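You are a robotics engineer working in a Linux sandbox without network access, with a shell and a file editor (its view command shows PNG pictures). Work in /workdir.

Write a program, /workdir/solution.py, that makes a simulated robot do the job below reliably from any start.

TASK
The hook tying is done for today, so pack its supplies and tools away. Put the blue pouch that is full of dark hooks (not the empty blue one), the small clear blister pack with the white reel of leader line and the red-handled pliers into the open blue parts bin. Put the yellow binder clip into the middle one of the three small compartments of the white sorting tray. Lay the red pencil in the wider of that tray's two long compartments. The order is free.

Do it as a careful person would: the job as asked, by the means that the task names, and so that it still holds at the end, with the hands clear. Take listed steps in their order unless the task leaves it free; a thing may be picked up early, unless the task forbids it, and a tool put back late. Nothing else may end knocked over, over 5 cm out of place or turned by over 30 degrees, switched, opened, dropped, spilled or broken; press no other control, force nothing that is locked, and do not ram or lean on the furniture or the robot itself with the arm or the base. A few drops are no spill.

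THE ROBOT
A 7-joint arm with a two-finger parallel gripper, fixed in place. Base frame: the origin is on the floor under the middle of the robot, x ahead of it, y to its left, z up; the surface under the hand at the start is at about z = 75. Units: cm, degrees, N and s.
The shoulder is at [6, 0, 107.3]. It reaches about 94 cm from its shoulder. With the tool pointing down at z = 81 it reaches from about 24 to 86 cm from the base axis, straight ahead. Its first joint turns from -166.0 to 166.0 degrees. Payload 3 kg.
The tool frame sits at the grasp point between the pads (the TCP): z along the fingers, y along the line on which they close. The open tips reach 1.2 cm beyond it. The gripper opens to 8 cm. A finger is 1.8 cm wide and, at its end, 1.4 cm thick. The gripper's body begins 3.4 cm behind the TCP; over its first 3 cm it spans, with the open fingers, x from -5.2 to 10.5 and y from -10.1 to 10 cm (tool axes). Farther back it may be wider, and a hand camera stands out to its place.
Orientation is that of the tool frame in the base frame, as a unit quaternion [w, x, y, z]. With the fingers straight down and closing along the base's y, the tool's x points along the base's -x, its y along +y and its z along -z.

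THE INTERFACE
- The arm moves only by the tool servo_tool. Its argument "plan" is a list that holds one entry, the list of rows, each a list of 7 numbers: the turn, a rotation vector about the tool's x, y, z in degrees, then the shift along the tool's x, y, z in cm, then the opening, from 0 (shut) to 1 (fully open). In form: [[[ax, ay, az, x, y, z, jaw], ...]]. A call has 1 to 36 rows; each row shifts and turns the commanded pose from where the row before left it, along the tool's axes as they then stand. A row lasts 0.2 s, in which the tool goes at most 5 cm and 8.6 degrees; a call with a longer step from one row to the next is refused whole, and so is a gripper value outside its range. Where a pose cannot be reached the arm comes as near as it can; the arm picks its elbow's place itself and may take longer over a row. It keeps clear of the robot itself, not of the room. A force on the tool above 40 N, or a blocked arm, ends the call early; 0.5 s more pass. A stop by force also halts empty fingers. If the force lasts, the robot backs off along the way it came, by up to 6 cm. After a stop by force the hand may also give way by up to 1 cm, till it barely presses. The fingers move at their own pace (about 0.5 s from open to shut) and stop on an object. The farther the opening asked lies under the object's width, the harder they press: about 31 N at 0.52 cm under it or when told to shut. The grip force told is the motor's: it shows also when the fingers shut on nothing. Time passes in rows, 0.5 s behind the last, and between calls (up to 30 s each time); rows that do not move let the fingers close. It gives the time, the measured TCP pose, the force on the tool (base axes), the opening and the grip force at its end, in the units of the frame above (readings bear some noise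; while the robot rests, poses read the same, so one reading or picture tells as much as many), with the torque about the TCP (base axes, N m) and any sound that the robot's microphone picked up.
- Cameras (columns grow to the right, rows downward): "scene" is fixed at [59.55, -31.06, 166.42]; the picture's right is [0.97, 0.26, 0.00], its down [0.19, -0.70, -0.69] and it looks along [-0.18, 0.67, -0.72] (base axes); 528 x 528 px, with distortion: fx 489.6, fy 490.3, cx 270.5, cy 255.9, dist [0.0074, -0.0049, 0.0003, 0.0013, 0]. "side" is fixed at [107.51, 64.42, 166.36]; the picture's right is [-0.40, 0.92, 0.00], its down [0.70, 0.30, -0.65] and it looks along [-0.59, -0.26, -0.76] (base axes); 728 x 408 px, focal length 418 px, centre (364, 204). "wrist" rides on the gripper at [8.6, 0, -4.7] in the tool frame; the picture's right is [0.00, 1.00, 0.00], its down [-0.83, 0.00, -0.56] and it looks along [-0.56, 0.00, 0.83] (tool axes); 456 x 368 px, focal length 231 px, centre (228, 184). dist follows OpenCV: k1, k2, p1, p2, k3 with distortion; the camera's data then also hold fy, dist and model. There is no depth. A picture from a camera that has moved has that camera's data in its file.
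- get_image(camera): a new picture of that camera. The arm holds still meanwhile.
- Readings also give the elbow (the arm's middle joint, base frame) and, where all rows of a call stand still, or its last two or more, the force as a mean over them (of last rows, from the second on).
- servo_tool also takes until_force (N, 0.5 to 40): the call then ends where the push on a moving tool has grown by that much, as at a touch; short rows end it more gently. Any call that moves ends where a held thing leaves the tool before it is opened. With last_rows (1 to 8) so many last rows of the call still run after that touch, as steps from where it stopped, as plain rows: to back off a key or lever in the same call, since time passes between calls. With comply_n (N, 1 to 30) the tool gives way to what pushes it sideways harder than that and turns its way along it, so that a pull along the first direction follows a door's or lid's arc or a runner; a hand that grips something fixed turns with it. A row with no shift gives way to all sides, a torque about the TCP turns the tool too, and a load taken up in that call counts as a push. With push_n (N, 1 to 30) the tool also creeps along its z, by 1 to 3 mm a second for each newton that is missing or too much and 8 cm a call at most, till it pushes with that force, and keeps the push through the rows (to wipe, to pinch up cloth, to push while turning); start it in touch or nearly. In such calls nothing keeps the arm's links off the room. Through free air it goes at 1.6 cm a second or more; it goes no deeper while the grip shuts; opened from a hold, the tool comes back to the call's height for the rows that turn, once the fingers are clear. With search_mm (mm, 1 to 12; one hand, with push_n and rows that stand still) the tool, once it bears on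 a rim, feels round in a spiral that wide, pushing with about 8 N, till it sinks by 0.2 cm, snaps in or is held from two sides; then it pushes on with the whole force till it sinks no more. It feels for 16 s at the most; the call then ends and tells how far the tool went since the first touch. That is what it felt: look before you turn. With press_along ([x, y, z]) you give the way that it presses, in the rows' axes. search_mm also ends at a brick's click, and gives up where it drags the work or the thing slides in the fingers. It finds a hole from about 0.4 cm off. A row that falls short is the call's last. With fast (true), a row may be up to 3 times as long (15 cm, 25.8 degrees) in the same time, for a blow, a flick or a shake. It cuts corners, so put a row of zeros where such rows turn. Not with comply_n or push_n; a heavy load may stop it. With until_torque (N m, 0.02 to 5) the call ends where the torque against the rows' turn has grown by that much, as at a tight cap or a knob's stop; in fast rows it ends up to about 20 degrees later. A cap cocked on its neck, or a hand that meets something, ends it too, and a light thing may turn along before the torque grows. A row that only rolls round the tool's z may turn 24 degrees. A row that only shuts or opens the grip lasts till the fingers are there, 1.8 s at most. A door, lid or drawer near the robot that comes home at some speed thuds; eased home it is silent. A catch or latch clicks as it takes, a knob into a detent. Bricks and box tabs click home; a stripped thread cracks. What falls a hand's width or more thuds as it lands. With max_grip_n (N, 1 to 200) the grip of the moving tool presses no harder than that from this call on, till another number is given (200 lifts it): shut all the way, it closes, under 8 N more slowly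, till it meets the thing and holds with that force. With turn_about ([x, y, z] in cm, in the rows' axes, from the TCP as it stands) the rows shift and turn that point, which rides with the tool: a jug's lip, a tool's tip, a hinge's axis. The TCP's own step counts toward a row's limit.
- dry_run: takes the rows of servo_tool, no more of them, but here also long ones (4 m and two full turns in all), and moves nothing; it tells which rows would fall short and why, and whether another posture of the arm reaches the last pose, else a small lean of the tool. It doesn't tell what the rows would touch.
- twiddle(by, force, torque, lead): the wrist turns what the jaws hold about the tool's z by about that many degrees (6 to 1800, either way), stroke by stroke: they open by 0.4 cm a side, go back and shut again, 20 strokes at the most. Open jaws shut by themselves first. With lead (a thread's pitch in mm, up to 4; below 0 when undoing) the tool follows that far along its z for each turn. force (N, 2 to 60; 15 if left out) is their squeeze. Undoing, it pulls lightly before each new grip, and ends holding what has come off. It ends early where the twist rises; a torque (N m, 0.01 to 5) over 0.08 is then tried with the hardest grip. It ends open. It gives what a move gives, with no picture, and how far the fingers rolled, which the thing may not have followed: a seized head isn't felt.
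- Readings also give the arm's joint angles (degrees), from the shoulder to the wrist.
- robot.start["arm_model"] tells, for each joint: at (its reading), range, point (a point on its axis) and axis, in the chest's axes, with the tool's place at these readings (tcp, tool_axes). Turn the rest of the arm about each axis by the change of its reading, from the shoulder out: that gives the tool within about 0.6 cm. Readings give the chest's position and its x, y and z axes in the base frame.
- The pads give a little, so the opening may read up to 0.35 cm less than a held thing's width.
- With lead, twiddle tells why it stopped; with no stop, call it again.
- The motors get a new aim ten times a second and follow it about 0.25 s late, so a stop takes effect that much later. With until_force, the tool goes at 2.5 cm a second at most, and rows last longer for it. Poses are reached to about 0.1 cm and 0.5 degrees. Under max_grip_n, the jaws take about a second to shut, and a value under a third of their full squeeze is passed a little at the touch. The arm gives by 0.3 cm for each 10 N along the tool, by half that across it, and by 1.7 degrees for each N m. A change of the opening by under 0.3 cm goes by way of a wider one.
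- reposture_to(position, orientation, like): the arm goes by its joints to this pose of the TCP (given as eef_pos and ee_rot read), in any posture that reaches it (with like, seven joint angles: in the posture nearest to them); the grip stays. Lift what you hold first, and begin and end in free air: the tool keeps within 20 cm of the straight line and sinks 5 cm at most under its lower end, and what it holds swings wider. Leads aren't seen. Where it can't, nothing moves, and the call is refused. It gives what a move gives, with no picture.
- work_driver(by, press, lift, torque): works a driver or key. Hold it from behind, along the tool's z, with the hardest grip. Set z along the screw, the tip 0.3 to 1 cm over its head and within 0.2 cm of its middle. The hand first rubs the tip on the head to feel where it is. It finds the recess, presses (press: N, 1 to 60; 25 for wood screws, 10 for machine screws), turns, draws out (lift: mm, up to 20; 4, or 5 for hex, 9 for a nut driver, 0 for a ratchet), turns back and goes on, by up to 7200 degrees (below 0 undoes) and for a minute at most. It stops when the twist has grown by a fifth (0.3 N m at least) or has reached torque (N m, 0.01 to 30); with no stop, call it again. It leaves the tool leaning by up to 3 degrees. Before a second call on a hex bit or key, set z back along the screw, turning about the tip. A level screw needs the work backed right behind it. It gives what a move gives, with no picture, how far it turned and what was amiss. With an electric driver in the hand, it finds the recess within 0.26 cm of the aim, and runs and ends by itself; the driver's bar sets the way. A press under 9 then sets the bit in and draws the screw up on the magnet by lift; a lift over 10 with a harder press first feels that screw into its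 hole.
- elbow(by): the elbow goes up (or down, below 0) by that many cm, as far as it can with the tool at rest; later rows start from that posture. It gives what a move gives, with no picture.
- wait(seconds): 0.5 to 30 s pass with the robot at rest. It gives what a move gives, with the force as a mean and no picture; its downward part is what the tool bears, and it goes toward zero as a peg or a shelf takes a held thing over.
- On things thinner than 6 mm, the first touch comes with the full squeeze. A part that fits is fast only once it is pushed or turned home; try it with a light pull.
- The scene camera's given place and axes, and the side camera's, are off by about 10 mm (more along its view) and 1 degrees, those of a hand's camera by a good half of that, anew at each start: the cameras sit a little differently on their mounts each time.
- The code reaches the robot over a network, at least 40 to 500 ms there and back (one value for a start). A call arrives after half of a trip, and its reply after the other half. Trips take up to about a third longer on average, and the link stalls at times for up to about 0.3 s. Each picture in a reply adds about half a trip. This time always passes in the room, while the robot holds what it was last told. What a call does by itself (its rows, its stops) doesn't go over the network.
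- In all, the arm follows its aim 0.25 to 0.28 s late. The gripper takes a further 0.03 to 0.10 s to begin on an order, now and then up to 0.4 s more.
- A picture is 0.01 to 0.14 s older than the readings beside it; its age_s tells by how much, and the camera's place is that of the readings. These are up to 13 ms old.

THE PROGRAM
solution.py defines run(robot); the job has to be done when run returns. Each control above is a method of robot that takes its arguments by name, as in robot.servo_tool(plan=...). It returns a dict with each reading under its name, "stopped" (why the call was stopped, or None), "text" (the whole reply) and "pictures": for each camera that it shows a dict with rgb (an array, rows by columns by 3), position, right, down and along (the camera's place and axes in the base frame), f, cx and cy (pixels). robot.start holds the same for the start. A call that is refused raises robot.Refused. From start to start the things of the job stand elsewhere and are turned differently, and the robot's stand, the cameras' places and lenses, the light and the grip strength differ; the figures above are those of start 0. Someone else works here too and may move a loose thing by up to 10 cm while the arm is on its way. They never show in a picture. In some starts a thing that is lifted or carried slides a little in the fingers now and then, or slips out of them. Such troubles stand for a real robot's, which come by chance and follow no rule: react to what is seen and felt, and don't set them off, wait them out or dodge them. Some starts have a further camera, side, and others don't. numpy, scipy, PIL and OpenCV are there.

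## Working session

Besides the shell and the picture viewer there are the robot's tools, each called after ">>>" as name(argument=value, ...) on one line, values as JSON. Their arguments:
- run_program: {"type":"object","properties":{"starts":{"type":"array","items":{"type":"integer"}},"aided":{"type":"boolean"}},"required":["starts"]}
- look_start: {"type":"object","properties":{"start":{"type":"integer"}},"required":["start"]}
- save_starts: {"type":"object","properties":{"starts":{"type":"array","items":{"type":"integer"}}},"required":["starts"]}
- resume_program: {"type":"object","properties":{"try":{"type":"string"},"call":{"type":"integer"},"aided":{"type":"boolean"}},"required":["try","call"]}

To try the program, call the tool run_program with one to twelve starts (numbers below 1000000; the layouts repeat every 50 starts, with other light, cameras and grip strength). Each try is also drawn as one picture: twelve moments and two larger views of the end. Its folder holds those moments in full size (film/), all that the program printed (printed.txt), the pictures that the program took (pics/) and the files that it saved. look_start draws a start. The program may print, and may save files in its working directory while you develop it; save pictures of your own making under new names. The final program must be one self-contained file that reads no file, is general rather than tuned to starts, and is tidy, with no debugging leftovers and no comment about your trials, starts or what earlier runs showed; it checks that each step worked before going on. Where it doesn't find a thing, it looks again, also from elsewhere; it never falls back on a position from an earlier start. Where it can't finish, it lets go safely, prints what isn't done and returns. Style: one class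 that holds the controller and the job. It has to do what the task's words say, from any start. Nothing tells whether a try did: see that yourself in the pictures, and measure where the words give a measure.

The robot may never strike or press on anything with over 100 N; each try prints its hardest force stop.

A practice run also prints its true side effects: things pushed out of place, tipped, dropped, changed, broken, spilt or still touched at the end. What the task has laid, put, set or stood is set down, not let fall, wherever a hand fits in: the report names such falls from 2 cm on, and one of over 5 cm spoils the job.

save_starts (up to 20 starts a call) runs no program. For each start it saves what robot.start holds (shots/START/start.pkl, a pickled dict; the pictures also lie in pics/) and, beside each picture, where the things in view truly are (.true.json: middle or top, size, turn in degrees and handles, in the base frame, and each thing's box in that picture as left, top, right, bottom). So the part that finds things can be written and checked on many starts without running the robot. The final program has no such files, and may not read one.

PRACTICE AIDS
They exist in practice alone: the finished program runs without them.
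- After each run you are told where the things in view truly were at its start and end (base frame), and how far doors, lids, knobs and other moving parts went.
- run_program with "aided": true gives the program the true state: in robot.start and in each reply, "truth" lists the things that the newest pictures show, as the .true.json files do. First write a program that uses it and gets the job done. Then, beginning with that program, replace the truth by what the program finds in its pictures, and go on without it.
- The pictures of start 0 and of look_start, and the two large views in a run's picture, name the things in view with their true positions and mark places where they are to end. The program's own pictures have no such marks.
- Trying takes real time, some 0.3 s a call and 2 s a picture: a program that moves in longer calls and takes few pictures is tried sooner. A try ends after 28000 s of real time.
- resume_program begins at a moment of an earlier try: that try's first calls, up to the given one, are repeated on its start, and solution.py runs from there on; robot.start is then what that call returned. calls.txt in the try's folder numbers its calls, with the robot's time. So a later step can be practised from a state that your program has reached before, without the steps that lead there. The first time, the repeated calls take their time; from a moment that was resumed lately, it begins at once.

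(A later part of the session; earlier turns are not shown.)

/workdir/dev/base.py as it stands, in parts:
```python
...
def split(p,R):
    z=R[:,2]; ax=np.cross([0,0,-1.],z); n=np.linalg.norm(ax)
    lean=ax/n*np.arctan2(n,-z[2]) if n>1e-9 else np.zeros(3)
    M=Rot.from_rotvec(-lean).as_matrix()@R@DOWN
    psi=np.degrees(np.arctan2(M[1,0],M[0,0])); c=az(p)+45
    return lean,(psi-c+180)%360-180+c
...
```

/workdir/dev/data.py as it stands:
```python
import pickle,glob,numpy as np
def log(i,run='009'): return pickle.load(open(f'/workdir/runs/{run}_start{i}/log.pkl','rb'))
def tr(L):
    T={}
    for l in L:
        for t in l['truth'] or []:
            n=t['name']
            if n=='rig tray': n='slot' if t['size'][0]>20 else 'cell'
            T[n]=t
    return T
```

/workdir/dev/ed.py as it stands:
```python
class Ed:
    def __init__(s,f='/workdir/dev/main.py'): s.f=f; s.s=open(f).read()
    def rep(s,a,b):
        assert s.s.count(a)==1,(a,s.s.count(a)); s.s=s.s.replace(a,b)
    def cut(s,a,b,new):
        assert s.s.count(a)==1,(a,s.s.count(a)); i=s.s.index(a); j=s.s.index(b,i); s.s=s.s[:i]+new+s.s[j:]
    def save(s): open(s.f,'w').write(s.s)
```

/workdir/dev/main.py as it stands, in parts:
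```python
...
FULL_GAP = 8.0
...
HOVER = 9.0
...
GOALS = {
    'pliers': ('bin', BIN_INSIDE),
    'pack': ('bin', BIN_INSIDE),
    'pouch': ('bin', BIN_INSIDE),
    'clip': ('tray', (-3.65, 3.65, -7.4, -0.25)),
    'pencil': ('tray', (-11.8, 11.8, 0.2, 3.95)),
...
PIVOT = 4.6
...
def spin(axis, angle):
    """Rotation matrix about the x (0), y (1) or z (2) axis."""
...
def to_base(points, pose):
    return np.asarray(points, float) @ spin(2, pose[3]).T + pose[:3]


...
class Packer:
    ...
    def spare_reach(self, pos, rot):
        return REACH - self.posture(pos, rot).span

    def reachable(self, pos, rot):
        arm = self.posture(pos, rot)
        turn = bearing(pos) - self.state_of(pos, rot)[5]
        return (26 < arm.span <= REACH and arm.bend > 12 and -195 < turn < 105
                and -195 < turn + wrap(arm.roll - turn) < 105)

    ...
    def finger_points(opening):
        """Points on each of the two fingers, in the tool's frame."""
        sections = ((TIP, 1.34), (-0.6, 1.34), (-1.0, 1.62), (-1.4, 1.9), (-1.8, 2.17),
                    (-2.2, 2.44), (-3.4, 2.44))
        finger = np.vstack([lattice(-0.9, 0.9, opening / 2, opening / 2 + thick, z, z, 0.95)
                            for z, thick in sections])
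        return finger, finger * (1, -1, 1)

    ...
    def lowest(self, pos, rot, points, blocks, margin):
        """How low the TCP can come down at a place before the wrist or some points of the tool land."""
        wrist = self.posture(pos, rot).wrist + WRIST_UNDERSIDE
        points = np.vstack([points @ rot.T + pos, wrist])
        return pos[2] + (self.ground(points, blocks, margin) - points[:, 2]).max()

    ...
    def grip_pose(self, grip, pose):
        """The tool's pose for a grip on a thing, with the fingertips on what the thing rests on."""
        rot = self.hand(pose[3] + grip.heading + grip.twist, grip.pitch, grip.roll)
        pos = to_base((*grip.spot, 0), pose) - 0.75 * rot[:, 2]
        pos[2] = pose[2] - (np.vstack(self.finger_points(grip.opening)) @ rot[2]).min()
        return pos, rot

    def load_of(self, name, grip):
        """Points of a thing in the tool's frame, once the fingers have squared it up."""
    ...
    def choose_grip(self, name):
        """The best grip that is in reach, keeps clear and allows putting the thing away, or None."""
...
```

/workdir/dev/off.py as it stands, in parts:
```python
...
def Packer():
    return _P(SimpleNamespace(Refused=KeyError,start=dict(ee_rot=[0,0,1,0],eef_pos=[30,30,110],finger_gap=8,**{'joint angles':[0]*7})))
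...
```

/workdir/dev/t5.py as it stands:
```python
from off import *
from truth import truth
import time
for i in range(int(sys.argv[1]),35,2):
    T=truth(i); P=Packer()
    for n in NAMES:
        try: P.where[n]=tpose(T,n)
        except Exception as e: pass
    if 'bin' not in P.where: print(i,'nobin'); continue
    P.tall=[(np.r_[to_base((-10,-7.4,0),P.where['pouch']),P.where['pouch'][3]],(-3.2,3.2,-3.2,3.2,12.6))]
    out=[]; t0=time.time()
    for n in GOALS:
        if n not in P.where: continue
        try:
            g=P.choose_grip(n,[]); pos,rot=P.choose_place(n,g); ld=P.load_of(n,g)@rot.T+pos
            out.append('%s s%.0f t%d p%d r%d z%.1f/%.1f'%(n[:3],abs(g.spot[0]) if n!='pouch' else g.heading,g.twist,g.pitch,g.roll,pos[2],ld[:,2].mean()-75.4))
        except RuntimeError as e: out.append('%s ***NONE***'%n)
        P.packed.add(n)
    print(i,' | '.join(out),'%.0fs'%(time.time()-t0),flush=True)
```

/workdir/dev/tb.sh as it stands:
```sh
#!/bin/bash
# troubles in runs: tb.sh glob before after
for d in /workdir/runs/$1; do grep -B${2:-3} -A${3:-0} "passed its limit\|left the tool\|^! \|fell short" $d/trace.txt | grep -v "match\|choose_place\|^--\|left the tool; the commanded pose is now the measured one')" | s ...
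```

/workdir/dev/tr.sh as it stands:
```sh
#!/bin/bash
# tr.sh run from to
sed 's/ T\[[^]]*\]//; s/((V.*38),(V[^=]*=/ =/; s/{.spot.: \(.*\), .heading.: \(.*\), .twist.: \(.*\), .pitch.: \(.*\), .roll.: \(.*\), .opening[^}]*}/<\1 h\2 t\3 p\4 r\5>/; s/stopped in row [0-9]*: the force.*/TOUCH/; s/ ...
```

View /workdir/dev/a.png

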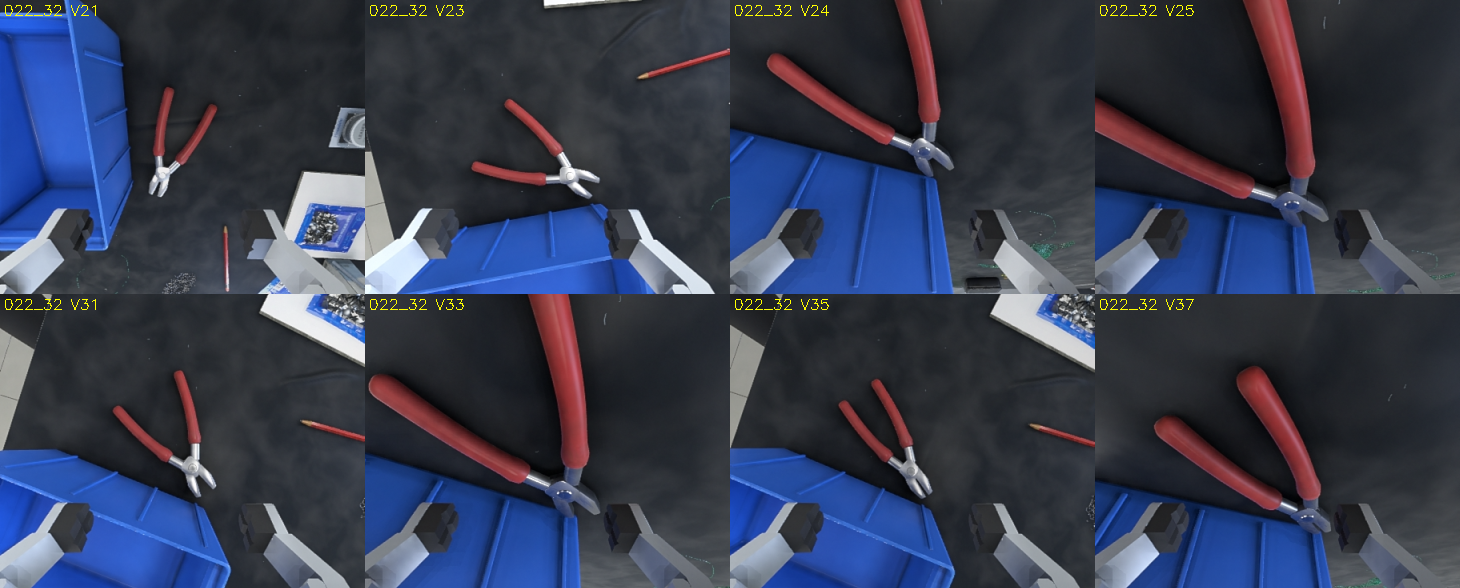

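```bash
cd /workdir; cat > dev/e14.py <<'E'
from ed import Ed
e=Ed()
e.rep("""# Spots on top of each thing by which it can be dragged; the pliers' lies between the handles.
DRAG_SPOTS = {'pliers': [(-5.0, 0)],""","""# Where the fingertips go to drag each thing: beside the pliers' neck or between the handles, else on top.
DRAG_SPOTS = {'pliers': [(3.5, 2.9), (3.5, -2.9), (-5.0, 0)],""")
e.rep("SWINGS = (0, 4, 8, 12, 16)\nPIVOT = 4.6\n","SWINGS = (0, 4, 8, 12, 16, 20)\nPIVOT = 4.6\nHANDLE_LINE = ((-8.6, -5.0, -1.5, 1.6), (2.05, 2.02, 1.75, 1.3))\nHANDLE_RADIUS = 0.77\n")
e.rep("""            middle = np.interp(along, (-8.6, -5.0, -1.5, 1.6), (2.05, 2.02, 1.75, 1.3))
            handles = np.maximum(np.abs(out - middle) - 0.77, np.abs(along + 3.5) - 5.1)
""","""            across = np.abs(out - np.interp(along, *HANDLE_LINE))
            handles = np.maximum(across - HANDLE_RADIUS, np.abs(along + 3.5) - 5.1)
""")
e.cut("    def grips(self, name):","    def resting",'''    def straddles(self, name, x, heading, twist, opening):
        """Whether the open fingers, turned against a thing by a twist, come down clear of it."""
        if name == 'pliers':
            along, out, _ = spin(2, abs(twist)) @ (-0.9, opening / 2, 0) + (x, 0, 0)
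            handle = np.interp(along, *HANDLE_LINE) + (PIVOT - along) * np.tan(np.radians(self.swing))
            return out > handle + HANDLE_RADIUS + 0.25
        tight = (name == 'clip' and opening < 4.0) or (name == 'pack' and heading % 180 == 0)
        return not (tight and twist)

    def grips(self, name):
        """Ways to take a thing, each with how much worse it is: the place along the thing, the hand's
        heading to it, the twist by which the closing fingers turn it, the hand's lean and its opening."""
        spots, headings, twists, openings = {0: 0}, {0: 0, 180: 0}, (0,), {FULL_GAP: 0}
        pitches, rolls = (0, 10, 20, -10), {0: 0}
        if name == 'pliers':
            spots, twists = {-1.5: 0, -0.3: 2, -2.8: 2, 0.8: 5, 1.8: 7}, (0, 15, -15, 30, -30)
        elif name == 'pack':
            headings, twists, rolls = {90: 0, 270: 0, 0: 8, 180: 8}, (0, 15, -15), {0: 0, 6: 5, -6: 5}
        elif name == 'pouch':
            headings, pitches, rolls = dict.fromkeys(range(0, 360, 15), 0), (0, 8, 16), {0: 0, 6: 12, -6: 12}
        elif name == 'clip':
            twists, openings, rolls = (0, 20, -20), {4.6: 0, 3.6: 4}, {0: 0, 6: 3, -6: 3}
        else:
            spots, twists = {-6: 0, 6: 0, -4: 3, 4: 3, 0: 9}, (0, 15, -15, 30, -30, 45, -45)
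            openings, pitches, rolls = {2.6: 0}, (0, 10, 20, 28, 35, -10), {0: 0, 6: 12, -6: 12}
        for x, heading, twist, opening, pitch, roll in itertools.product(
                spots, headings, twists, openings, pitches, rolls):
            failed = [(old.heading, old.twist) for old in self.tried[name] if old.x == x]
            if (heading, twist) not in failed and self.straddles(name, x, heading, twist, opening):
                cost = (spots[x] + headings[heading] + openings[opening] + rolls[roll]
                        + abs(twist) / 5 + abs(pitch) / 6 + 4 * len(failed))
                if name == 'pencil':
                    cost += 0.5 * (x * (heading - 90) > 0)
                    opening += abs(twist) / 25
                yield cost, SimpleNamespace(x=x, heading=heading, twist=twist, pitch=pitch, roll=roll,
                                            opening=opening)

''')
e.rep("pos = to_base((*grip.spot, 0), pose) - 0.75","pos = to_base((grip.x, 0, 0), pose) - 0.75")
e.cut("        pitches = {'pencil': (0, 10, 20, 28, 35, -10)","        for _, grip in sorted(clear",'''        options = []
        for cost, grip in self.grips(name):
            pos, rot = self.grip_pose(grip, pose)
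            if self.reachable(pos, rot) and self.reachable(pos + (0, 0, HOVER), rot):
                options.append((cost + max(0.0, 1.5 - self.spare_reach(pos, rot)), grip, pos, rot))
        clear = []
        for cost, grip, pos, rot in sorted(options, key=lambda option: option[0]):
            if len(clear) >= 12 and cost > sorted(c for c, _ in clear)[11]:
                break
            if grip.twist and self.lowest(pos, rot, self.load_of(name, grip), blocks, 0.0) > pos[2] + 1.0:
                continue
            points = np.vstack([self.body + (0, 0, 0.4), *self.finger_points(grip.opening)])
            for margin, penalty in ((2.0, 0), (1.1, 3), (0.5, 9)):
                if self.lowest(pos, rot, points, blocks, margin) < pos[2] + 0.3:
                    clear.append((cost + penalty, grip))
                    break
''')
e.rep("behind = pose[:3] - shift / np.linalg.norm(shift)","behind = pose[:3] - 3 * shift / np.linalg.norm(shift)")
e.rep("(3.0 if name == 'pouch' else 1.0)","(3.0 if name == 'pouch' else 0.8)")
e.rep("""        self.where[name][:2] += shift[:2] / 2
""","""        self.where[name][:2] += shift[:2] / 2
        self.tried[name].clear()
""")
e.save()
E
cd dev; python e14.py; sed -i "s/P.choose_grip(n,\[\])/P.choose_grip(n)/; s/abs(g.spot\[0\])/abs(g.x)/; s/except RuntimeError as e/except (RuntimeError,AttributeError) as e/" t5.py
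sed -i "s/{.spot.: \\\\(.\*\\\\)/{.x.: \\\\(.*\\\\)/" tr.sh tb.sh; grep -c "{.x.:" tr.sh tb.sh
cat > t12.py <<'E'
from off import *
import glob
# planner on the layouts as the program saw them
seen=set()
for d in sorted(glob.glob('../runs/02[02]_*')+glob.glob('../runs/015_*')+glob.glob('../runs/013_*'))[int(sys.argv[1])::2]:
    L=pickle.load(open(d+'/log.pkl','rb')); l=[l for l in L if 'where' in l and len(l['where'])==7]
    if len(l)<8: continue
    W=l[7]['where']; P=Packer(); P.where={k:v.copy() for k,v in W.items()}
    c=[t for l in L for t in (l['truth'] or []) if t['name']=='milk carton'][0]
    P.tall=[(np.r_[c['centre'][:2],75,c['yaw']],(-3.6,3.6,-3.6,3.6,12.6))]; out=[]
    for n in GOALS:
        g=P.choose_grip(n)
        if g is None: out.append(n+' NONE')
        elif g.twist or g.roll or abs(g.pitch)>10 or (n=='pliers' and g.x!=-1.5) or (n=='pack' and g.heading%180==0) or g.opening==3.6: out.append('%s x%s h%d t%d p%d r%d'%(n,g.x,g.heading,g.twist,g.pitch,g.roll))
        P.packed.add(n)
    if out: print(d.split('/')[-1],' | '.join(out),flush=True)
E
export OMP_NUM_THREADS=1 OPENBLAS_NUM_THREADS=1; (python t12.py 0 > o1.txt 2>&1 & python t12.py 1 > o2.txt 2>&1; wait); cat o1.txt o2.txt
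python - <<'E'
import cv2,numpy as np
ims=[cv2.imread('/workdir/runs/%s/film.png'%r)[600:1000] for r in ('020_start16','022_start25','022_start33','022_start34','022_start28','022_start29')]
ims=[cv2.resize(i[:,100:540],None,fx=1,fy=1) for i in ims]
cv2.imwrite('a.png',np.vstack([np.hstack(ims[:3]),np.hstack(ims[3:])]))
E
```

```text
tr.sh:1
tb.sh:1
013_start11 pouch x0 h345 t0 p16 r0
013_start4 pouch x0 h345 t0 p16 r0
013_start6 pouch x0 h345 t0 p16 r0
013_start8 pouch x0 h90 t0 p16 r0
015_start1 clip x0 h0 t-20 p0 r0
020_start17 pliers NONE | pouch x0 h195 t0 p16 r0 | pencil x-6 h0 t0 p28 r0
022_start25 pliers x-1.5 h0 t0 p20 r0
022_start31 pliers NONE | pouch x0 h195 t0 p16 r0 | pencil x6 h0 t45 p0 r0
022_start33 pouch x0 h195 t0 p16 r0
013_start10 pouch x0 h345 t0 p16 r0
020_start16 pouch x0 h195 t0 p16 r0
020_start18 pliers x-0.3 h0 t0 p0 r0
020_start20 pouch x0 h195 t0 p16 r0 | pencil NONE
020_start22 pliers x-1.5 h0 t15 p0 r0
020_start24 pencil x6 h0 t30 p28 r0
022_start26 pencil x-6 h180 t-15 p35 r0
022_start28 pencil x6 h0 t15 p28 r0
022_start30 pencil NONE
```

View /workdir/dev/a.png

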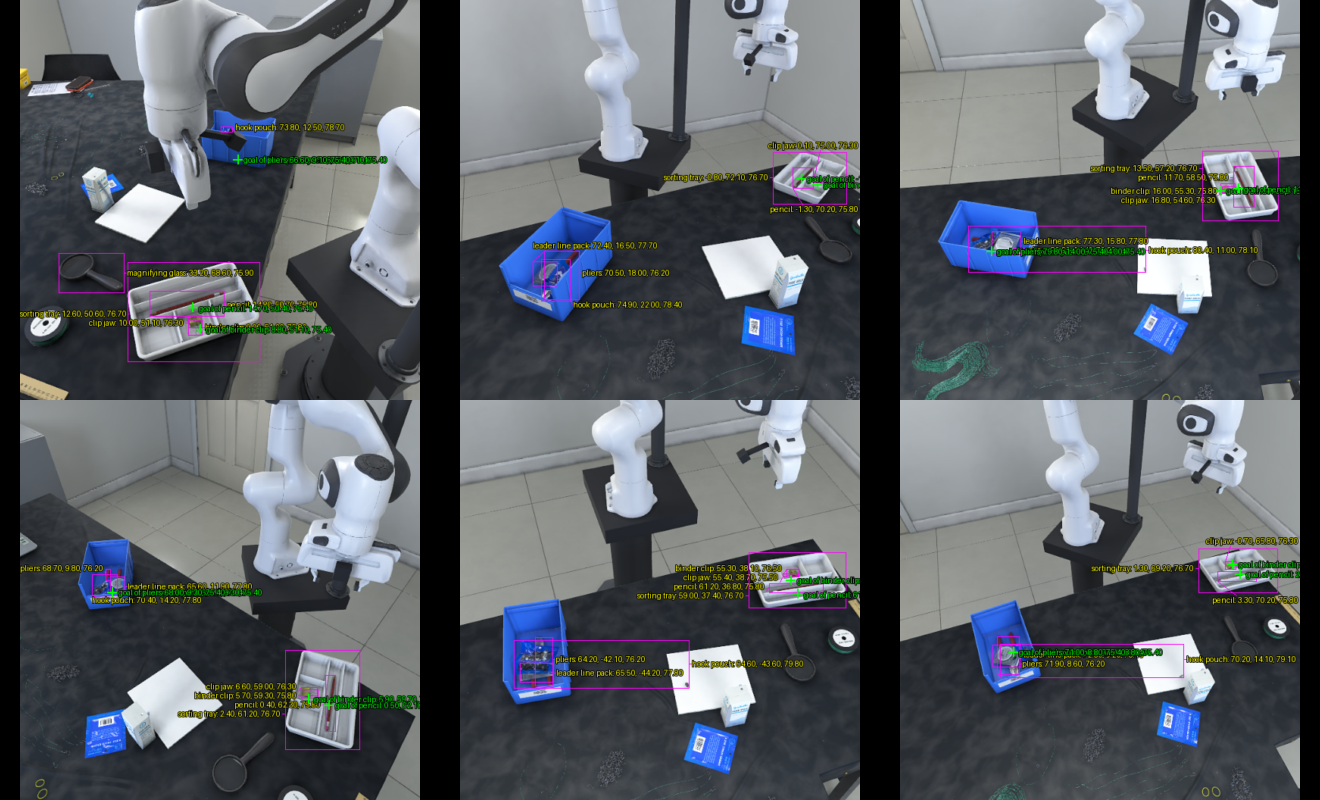

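```bash
cd /workdir; ls; ls dev; wc -l dev/main.py; cat dev/build.sh
```

```text
__pycache__
dev
pics
runs
shots
solution.py
start0
a.png
b.png
base.py
binviews.py
build.sh
c.png
data.py
e1.py
e10.py
e11.py
e12.py
e13.py
e14.py
e2.py
e3.py
e4.py
e5.py
e6.py
e7.py
e8.py
e9.py
ed.py
main.py
main_v1.py
main_v2.py
mont.py
mounts.pkl
o1.txt
o2.txt
off.py
old
p.out
show.py
slips.py
sv.py
sv2.py
t0.py
t1.py
t10.py
t11.py
t12.py
t2.py
t3.py
t4.py
t5.py
t6.py
t7.py
t8.py
t9.py
tb.sh
tr.sh
trailer.py
truth.py
v0.py
x1.py
x2.py
x3.py
x4.py
x5.py
1062 dev/main.py
#!/bin/bash
cd /workdir; cat dev/main.py dev/trailer.py $1 > solution.py; python -m py_compile solution.py
```

```bash
cd /workdir; sed -n 1,380p dev/main.py
```

```text
"""Packs the hook-tying things away: pliers, line pack and hook pouch into the blue bin,
the binder clip and the pencil into their compartments of the sorting tray.

Lengths are in cm and angles in degrees, in the robot's base frame. The pose of a thing is
(x, y, z of what it rests on, yaw). Things are found by matching simple shape models to
the pictures; grips and places are chosen by trying the hand's shape against what stands around.
"""
import functools
import itertools
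from types import SimpleNamespace

import cv2
import numpy as np
from scipy import fft
from scipy.optimize import least_squares, minimize
from scipy.spatial.transform import Rotation

TABLE = 75.0
SHOULDER = np.array([6.0, 0.0, 107.3])
DOWN = np.diag([-1.0, 1.0, -1.0])
CAMERA_AT = np.array([8.6, 0.0, -4.7])
CAMERA_TILT = 34.0
FULL_GAP = 8.0
TIP = 1.23
HOVER = 9.0
ATTEMPTS = 6
REACH = 71.0
WRIST_UNDERSIDE = np.array([(x, y, -6.0) for x in np.linspace(-5, 5, 8) for y in np.linspace(-5, 5, 8)])
RED, YELLOW, BLUE, LIGHT, PALE, SOLID, GREY, THIN, HOOKS, UNSEEN = range(10)

# What the hand must keep clear of, as blocks (x0, x1, y0, y1, height) in each thing's own frame.
BLOCKS = {
    'bin': [(-7.5, -6.8, -11.8, 11.8, 12.5), (6.8, 7.5, -11.8, 11.8, 12.5),
            (-7.5, 7.5, 10.0, 11.8, 12.5), (-7.5, 7.5, -11.8, -11.0, 6.9),
            (-7.5, 7.5, -11.8, 11.8, 0.4)],
    'tray': [(-13.0, 13.0, -8.5, -7.4, 3.5), (-13.0, 13.0, 7.4, 8.5, 3.5),
             (-13.0, -11.8, -8.5, 8.5, 3.5), (11.8, 13.0, -8.5, 8.5, 3.5),
             (-13.0, 13.0, -0.25, 0.2, 3.2), (-13.0, 13.0, 3.95, 4.4, 3.2),
             (-4.1, -3.65, -8.5, 0.0, 3.2), (3.65, 4.1, -8.5, 0.0, 3.2),
             (-13.0, 13.0, -8.5, 8.5, 0.4)],
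    'pliers': [(-8.6, 1.6, -2.7, 2.7, 1.6), (1.6, 8.6, -1.3, 1.3, 1.4)],
    'pack': [(-3.1, 3.1, -4.4, 4.4, 1.9)],
    'pouch': [(-6.0, 6.0, -6.0, 6.0, 2.2)],
    'clip': [(-1.1, 3.4, -1.25, 1.25, 2.0)],
    'pencil': [(-8.6, 8.6, -0.4, 0.4, 0.8)],
}

# Where each thing goes: the container, and the compartment as (x0, x1, y0, y1) in its frame.
BIN_INSIDE = (-6.8, 6.8, -11.0, 11.0)
GOALS = {
    'pliers': ('bin', BIN_INSIDE),
    'pack': ('bin', BIN_INSIDE),
    'pouch': ('bin', BIN_INSIDE),
    'clip': ('tray', (-3.65, 3.65, -7.4, -0.25)),
    'pencil': ('tray', (-11.8, 11.8, 0.2, 3.95)),
}

# For each thing: the finger gaps that mean it is held, and how far to open to let it go.
HOLDS = {'pliers': ((3.8, 6.4), 1.2), 'pack': ((5.0, 6.6), 1.0), 'pouch': ((0.12, 5.0), 4.0),
         'clip': ((1.0, 3.3), 0.6), 'pencil': ((0.4, 1.2), 1.2)}
# How far over the table the fingertips shut, and how hard (N).
CLEARANCE = {'pliers': 0.25, 'pack': 0.2, 'pouch': 0.0, 'clip': 0.2, 'pencil': 0.06}
SQUEEZE = {'pouch': 10.0}
# The forces (N) that count as a touch, and with which the fingertips press on a thing.
TOUCH = 3.0
PRESS = 4.0
# Where the fingertips go to drag each thing: beside the pliers' neck or between the handles, else on top.
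DRAG_SPOTS = {'pliers': [(3.5, 2.9), (3.5, -2.9), (-5.0, 0)],
              'pack': list(itertools.product((-2, 0, 2), (-2, 0, 2))),
              'pouch': list(itertools.product((-3, 0, 3), (-3, 0, 3))),
              'clip': list(itertools.product((0,), (-0.8, 0, 0.8))),
              'pencil': list(itertools.product((-6, -3, 0, 3, 6), (-0.5, 0, 0.5)))}
# The match above which a close view surely shows the thing, and what else could pass for it.
SURE = {'bin': 0.7, 'tray': 0.8, 'pliers': 0.62, 'pack': 0.68, 'pouch': 0.55, 'clip': 0.55, 'pencil': 0.5}
LOOKALIKES = {'pencil': ('pliers', 'bin')}
# The pliers may lie open: each handle swung out by one of these angles about the pivot.
SWINGS = (0, 4, 8, 12, 16, 20)
PIVOT = 4.6
HANDLE_LINE = ((-8.6, -5.0, -1.5, 1.6), (2.05, 2.02, 1.75, 1.3))
HANDLE_RADIUS = 0.77
# What shows a thing in the bin: a colour class, in a patch of at least this width and area.
SIGNS = {'pliers': (RED, 0.6, 6), 'pack': (PALE, 3.0, 7), 'pouch': (HOOKS, 1.8, 6)}


def spin(axis, angle):
    """Rotation matrix about the x (0), y (1) or z (2) axis."""
    c, s = np.cos(np.radians(angle)), np.sin(np.radians(angle))
    i, j = (axis + 1) % 3, (axis + 2) % 3
    m = np.eye(3)
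    m[i, i], m[i, j], m[j, i], m[j, j] = c, -s, s, c
    return m


def to_base(points, pose):
    return np.asarray(points, float) @ spin(2, pose[3]).T + pose[:3]


def to_local(points, pose):
    return (np.asarray(points, float) - pose[:3]) @ spin(2, pose[3])


def lattice(x0, x1, y0, y1, z0, z1, step):
    """Points that fill a box, its faces included."""
    axes = [np.linspace(a, b, int(np.ceil(abs(b - a) / step)) + 1)
            for a, b in ((x0, x1), (y0, y1), (z0, z1))]
    return np.stack(np.meshgrid(*axes), -1).reshape(-1, 3)


def ramp(value, low, high):
    return np.clip((value - low) / (high - low), 0.0, 1.0)


def bearing(point):
    return np.degrees(np.arctan2(point[1] - SHOULDER[1], point[0] - SHOULDER[0]))


def polar(radius, angle, z):
    return np.array([*(SHOULDER + spin(2, angle)[:, 0] * radius)[:2], z])


def wrap(angle):
    return (angle + 180.0) % 360.0 - 180.0


class Packer:
    """The arm's controller and the job. A step that doesn't work raises RuntimeError."""

    def __init__(self, robot):
        self.robot = robot
        self.read(robot.start)
        self.aim = (self.pos, self.rot)
        self.jaw = FULL_GAP
        self.load = np.empty((0, 3))
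        self.covered = None
        self.mount = np.zeros(6)
        self.swing = 0
        self.body = self.body_points()
        self.where = {}
        self.tall = []
        self.overview = []
        self.close_view = None
        self.taken_from = None
        self.tried = {name: [] for name in GOALS}
        self.packed = set()
        self.troubles = (RuntimeError, robot.Refused)

    # ------------------------------------------------------------------ the arm

    def read(self, reply):
        w, x, y, z = reply['ee_rot']
        self.pos = np.array(reply['eef_pos'], float)
        self.rot = Rotation.from_quat([x, y, z, w]).as_matrix()
        self.gap = reply['finger_gap']
        self.joints = reply['joint angles']

    @staticmethod
    def hand(yaw, pitch=0.0, roll=0.0):
        """Tool axes with the fingers down; the camera is on the side away from yaw, and pitch raises it."""
        return spin(2, yaw) @ DOWN @ spin(1, pitch) @ spin(0, roll)

    @staticmethod
    def state_of(pos, rot):
        """A tool pose as (x, y, z, lean about x, lean about y, yaw), the yaw within the wrist's range."""
        axis = np.cross((0, 0, -1.0), rot[:, 2])
        lean = axis * np.arccos(np.clip(-rot[2, 2], -1, 1)) / max(np.linalg.norm(axis), 1e-9)
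        level = Rotation.from_rotvec(-lean).as_matrix() @ rot @ DOWN
        middle = bearing(pos) + 45
        yaw = middle + wrap(np.degrees(np.arctan2(level[1, 0], level[0, 0])) - middle)
        return np.array([*pos, *np.degrees(lean[:2]), yaw])

    def pose_of(self, state):
        lean = Rotation.from_rotvec((*state[3:5], 0), degrees=True).as_matrix()
        return state[:3], lean @ self.hand(state[5])

    @staticmethod
    def posture(pos, rot):
        """How the arm stands, elbow up, for a tool pose: the wrist's centre, its distance from the
        shoulder, the upper arm's lean and the angles of the last two joints."""
        down = rot[:, 2]
        flange = pos - 20.7 * down
        forearm = flange - SHOULDER
        for _ in range(3):
            back = (forearm @ down) * down - forearm
            back /= max(np.linalg.norm(back), 1e-6)
            wrist = flange + 8.8 * back
            out = wrist - SHOULDER
            span, level = np.linalg.norm(out), np.hypot(out[0], out[1])
            slope = np.arctan2(out[2], level)
            upper = slope + np.arccos(np.clip((span ** 2 - 477.8) / (65.32 * span), -1, 1))
            lower = slope - np.arccos(np.clip((span ** 2 + 477.8) / (78.6 * span), -1, 1)) - 0.21
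            forearm = np.array([*(out[:2] * np.cos(lower) / level), np.sin(lower)])
        bend = np.degrees(np.arccos(np.clip(forearm @ down, -1, 1))) * np.sign(back @ (SHOULDER - flange))
        return SimpleNamespace(wrist=wrist, span=span, lean=75.4 - np.degrees(upper), bend=bend,
                               roll=-np.degrees(np.arctan2(back @ rot[:, 1], back @ rot[:, 0])))

    def spare_reach(self, pos, rot):
        return REACH - self.posture(pos, rot).span

    def reachable(self, pos, rot):
        arm = self.posture(pos, rot)
        turn = bearing(pos) - self.state_of(pos, rot)[5]
        return (26 < arm.span <= REACH and arm.bend > 12 and -195 < turn < 105
                and -195 < turn + wrap(arm.roll - turn) < 105)

    def follow(self, states, speed=22.0, **options):
        """Moves through some states, easing in and out. With until_force, tells if it met something."""
        states = np.vstack([self.state_of(*self.aim), *states])
        steps = np.diff(states, axis=0)
        effort = np.maximum(np.linalg.norm(steps[:, :3], axis=1) / (0.2 * speed),
                            np.linalg.norm(steps[:, 3:], axis=1) / 7.0) + 1e-6
        count = int(np.ceil(effort.sum())) + 2
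        pace = np.minimum(3, np.minimum(np.arange(count) + 1, count - np.arange(count)))
        marks = np.cumsum(pace) / pace.sum() * effort.sum()
        path = np.array([np.interp(marks, np.r_[0, np.cumsum(effort)], column) for column in states.T]).T
        for first in range(0, count, 36):
            poses = [self.aim] + [self.pose_of(state) for state in path[first:first + 36]]
            rows = [[*Rotation.from_matrix(r0.T @ r1).as_rotvec(degrees=True).tolist(),
                     *(r0.T @ (p1 - p0)).tolist(), float(self.jaw / FULL_GAP)]
                    for (p0, r0), (p1, r1) in zip(poses, poses[1:])]
            reply = self.robot.servo_tool(plan=[rows], **options)
            self.read(reply)
            self.aim = poses[-1]
            touched = 'as much as was asked' in (reply['stopped'] or '')
            if touched:
                self.aim = (np.array([*self.aim[0][:2], self.pos[2]]), self.aim[1])
            turn_error = Rotation.from_matrix(self.rot.T @ self.aim[1]).magnitude()
            error = max(np.linalg.norm(self.pos - self.aim[0]), 20 * turn_error)
            if error > 0.45:
                self.aim = (self.pos, self.rot)
            if touched:
                return True
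            if reply['stopped'] or error > 1.5:
                raise RuntimeError(reply['stopped'] or 'the arm fell short')
        return False

    def move(self, pos, rot=None, **options):
        return self.follow([self.state_of(pos, self.aim[1] if rot is None else rot)], **options)

    def rise(self, height, speed=8.0, **options):
        return self.move(self.aim[0] + (0, 0, height), speed=speed, **options)

    def set_jaw(self, opening, rows=3, **options):
        """Opens or shuts the fingers; if they catch on the table, it lifts them a little and goes on."""
        self.jaw = min(opening, FULL_GAP)
        plan = [[[0, 0, 0, 0, 0, 0, float(self.jaw / FULL_GAP)]] * rows]
        for _ in range(3):
            reply = self.robot.servo_tool(plan=plan, **options)
            self.read(reply)
            if not reply['stopped']:
                break
            self.aim = (self.pos, self.rot)
            self.rise(0.08)

    def press(self):
        """Lets the fingertips bear lightly on what lies under them."""
        pos, rot = self.aim
        self.set_jaw(self.jaw, 6, push_n=PRESS, press_along=(-rot[2]).tolist())
        self.aim = (np.array([*pos[:2], self.pos[2] - 0.02 * PRESS]), rot)

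    # ------------------------------------------------------------------ keeping clear

    @staticmethod
    def finger_points(opening):
        """Points on each of the two fingers, in the tool's frame."""
        sections = ((TIP, 1.34), (-0.6, 1.34), (-1.0, 1.62), (-1.4, 1.9), (-1.8, 2.17),
                    (-2.2, 2.44), (-3.4, 2.44))
        finger = np.vstack([lattice(-0.9, 0.9, opening / 2, opening / 2 + thick, z, z, 0.95)
                            for z, thick in sections])
        return finger, finger * (1, -1, 1)

    @staticmethod
    def body_points():
        """Points on the underside of the gripper's body, camera and flange, in the tool's frame."""
        plates = [(-1.8, 1.8, -10.2, 10.2, -3.4), (-2.4, 2.4, -10.2, 10.2, -8.0),
                  (-5.3, -2.9, -1.7, 1.7, -4.3), (-5.3, -2.9, -1.7, 1.7, -8.0),
                  (7.4, 10.8, -1.5, 1.5, -5.0), (3.1, 10.8, -1.5, 1.5, -7.0),
                  (-4.3, 4.3, -8.8, 4.3, -10.6), (-4.5, 4.5, -4.5, 4.5, -17.0)]
        return np.vstack([lattice(x0, x1, y0, y1, z, z, 1.3) for x0, x1, y0, y1, z in plates])

    def obstacles(self, skip=None):
        """All known blocks, as rows of (x, y, z, yaw, x0, x1, y0, y1, height)."""
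        rows = [(*pose, *block) for name, pose in self.where.items()
                if name != skip and name not in self.packed for block in BLOCKS[name]]
        return np.array(rows + [(*pose, *block) for pose, block in self.tall]).reshape(-1, 9)

    @staticmethod
    def ground(points, blocks, margin):
        """The height of what stands under some points, or within a margin beside them."""
        c, s = np.cos(np.radians(blocks[:, 3])), np.sin(np.radians(blocks[:, 3]))
        dx, dy = points[:, :1] - blocks[:, 0], points[:, 1:2] - blocks[:, 1]
        x, y = c * dx + s * dy, c * dy - s * dx
        over = ((x > blocks[:, 4] - margin) & (x < blocks[:, 5] + margin)
                & (y > blocks[:, 6] - margin) & (y < blocks[:, 7] + margin))
        return np.where(over, blocks[:, 2] + blocks[:, 8], TABLE).max(1, initial=TABLE)

    def lowest(self, pos, rot, points, blocks, margin):
        """How low the TCP can come down at a place before the wrist or some points of the tool land."""
        wrist = self.posture(pos, rot).wrist + WRIST_UNDERSIDE
        points = np.vstack([points @ rot.T + pos, wrist])
        return pos[2] + (self.ground(points, blocks, margin) - points[:, 2]).max()

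    def travel(self, pos, rot, skip=None):
        """Goes to a pose, rising on the way as far as the hand and its load need."""
        start, goal = self.state_of(*self.aim), self.state_of(pos, rot)
        count = int(max(np.linalg.norm((goal - start)[:2]) / 2, np.abs(goal - start)[3:].max() / 8)) + 2
        path = np.linspace(start, goal, count)
        points = np.vstack([self.body, *self.finger_points(max(self.jaw, self.gap)), self.load])
        blocks = self.obstacles(skip)
        for state in path:
            at, axes = self.pose_of(state)
            while self.spare_reach(at, axes) < 0:
                at[:2] -= spin(2, bearing(at))[:2, 0] * 0.5
            over_table = TABLE + 4.5 - (points @ axes[2]).min()
            state[2] = max(state[2], over_table, self.lowest(at, axes, points, blocks, 2.5) + 2.0)
        height = np.minimum(np.maximum.accumulate(path[:, 2]), np.maximum.accumulate(path[::-1, 2])[::-1])
        padded = np.pad(height, 1, 'edge')
        path[:, 2] = np.maximum(padded[:-2], np.maximum(height, padded[2:]))
        self.follow([*path, goal], speed=15.0 if len(self.load) else 22.0)
        if abs(self.joints[2]) > 25:
            self.read(self.robot.elbow(by=20))

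    def look_at(self, point, distance, tilt=CAMERA_TILT, yaw=None):
        """Takes a picture of a point; with the full tilt the camera looks straight down."""
        now = self.state_of(*self.aim)[5] if yaw is None else yaw
        options = []
        for heading, pitch in itertools.product(now + np.arange(-180, 180, 10), {tilt, 22, 10, 0}):
            rot = self.hand(heading, pitch)
            pos = point[:3] - rot @ (spin(1, -CAMERA_TILT)[:, 2] * distance + CAMERA_AT)
            if self.reachable(pos, rot) and pos[2] > TABLE + 14:
                arm = self.posture(pos, rot)
                cramp = max(0, 15 - arm.lean) + max(0, 35 - arm.bend) / 2
                options.append((abs(self.state_of(pos, rot)[5] - now) / 12 + abs(pitch - tilt) + cramp, pos, rot))
        if not options:
            nearer = polar(np.clip(np.hypot(*(point[:3] - SHOULDER)[:2]) - 4, 35, 90), bearing(point), point[2])
            return self.look_at(nearer, distance + 1, tilt, yaw)
        self.travel(*min(options, key=lambda option: option[0])[1:])
        return self.snap()

    # ------------------------------------------------------------------ pictures

    def view_of(self, picture, on_wrist):
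        """A picture as maps of colour classes, with its camera and the hand masked out."""
        rgb = picture['rgb'].astype(np.float32)
        top, low = rgb.max(2), rgb.min(2)
        neutral = (low > 90) & (top < 245) & (top < 1.4 * low)
        if neutral.sum() > 300:
            cast = np.median(rgb[neutral] / rgb[neutral].mean(1, keepdims=True), 0)
            rgb /= cast
        r, g, b = cv2.split(rgb)
        cloth, white = np.percentile(rgb.max(2), [12, 98])
        level = (rgb.max(2) - cloth) / max(white - cloth, 120.0)
        maps = np.zeros((*r.shape, UNSEEN + 1), np.float32)
        maps[..., RED] = ramp((r - np.maximum(g, b)) / (r + 25), 0.15, 0.35)
        maps[..., YELLOW] = ramp((np.minimum(r, g) - b - 0.7 * np.abs(r - g)) / (g + 25), 0.09, 0.26)
        blueness = (b - (r + g) / 2) / (b + 40)
        maps[..., BLUE] = ramp(blueness, 0.25, 0.42)
        maps[..., SOLID] = ramp(level, 0.13, 0.36)
        maps[..., LIGHT] = maps[..., SOLID] * (1 - maps[..., [RED, YELLOW, BLUE]].max(2))
        maps[..., PALE] = maps[..., LIGHT] * (1 - ramp(blueness, 0.17, 0.25))
        maps[..., GREY] = (rgb.mean(2) - cloth) / max(white - cloth, 120.0)
        reddish = cv2.dilate(maps[..., RED], np.ones((7, 7), np.uint8))
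        dark = 1 - np.max([ramp(level, 0.2, 0.45), maps[..., BLUE], reddish], 0)
        around = cv2.medianBlur(picture['rgb'][..., 1].copy(), 9)
        maps[..., THIN] = ramp(np.abs(picture['rgb'][..., 1] - around.astype(np.float32)), 5, 25)
        maps[..., HOOKS] = (ramp(cv2.blur(maps[..., THIN], (11, 11)), 0.15, 0.35)
                            * ramp(cv2.blur(dark, (11, 11)), 0.1, 0.35))
        blank = np.eye(UNSEEN + 1)[UNSEEN]
        maps[[0, -1]] = maps[:, [0, -1]] = blank
        view = SimpleNamespace(
            maps=maps, on_wrist=on_wrist, eye=np.array(picture['position'], float),
            axes=np.array([picture[k] for k in ('right', 'down', 'along')], float),
            focal=np.array([picture['f'], picture.get('fy', picture['f'])]),
            centre=np.array([picture['cx'], picture['cy']]), dist=picture.get('dist'))
        if on_wrist:
            hidden = np.zeros(r.shape, np.uint8)
            for part in [*self.finger_points(self.gap), self.load]:
                part = part @ self.rot.T + self.pos
                part = part[(part - view.eye) @ view.axes[2] > 1.0]
                if len(part):
                    hull = cv2.convexHull(self.project(view, part).astype(np.int32))
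```

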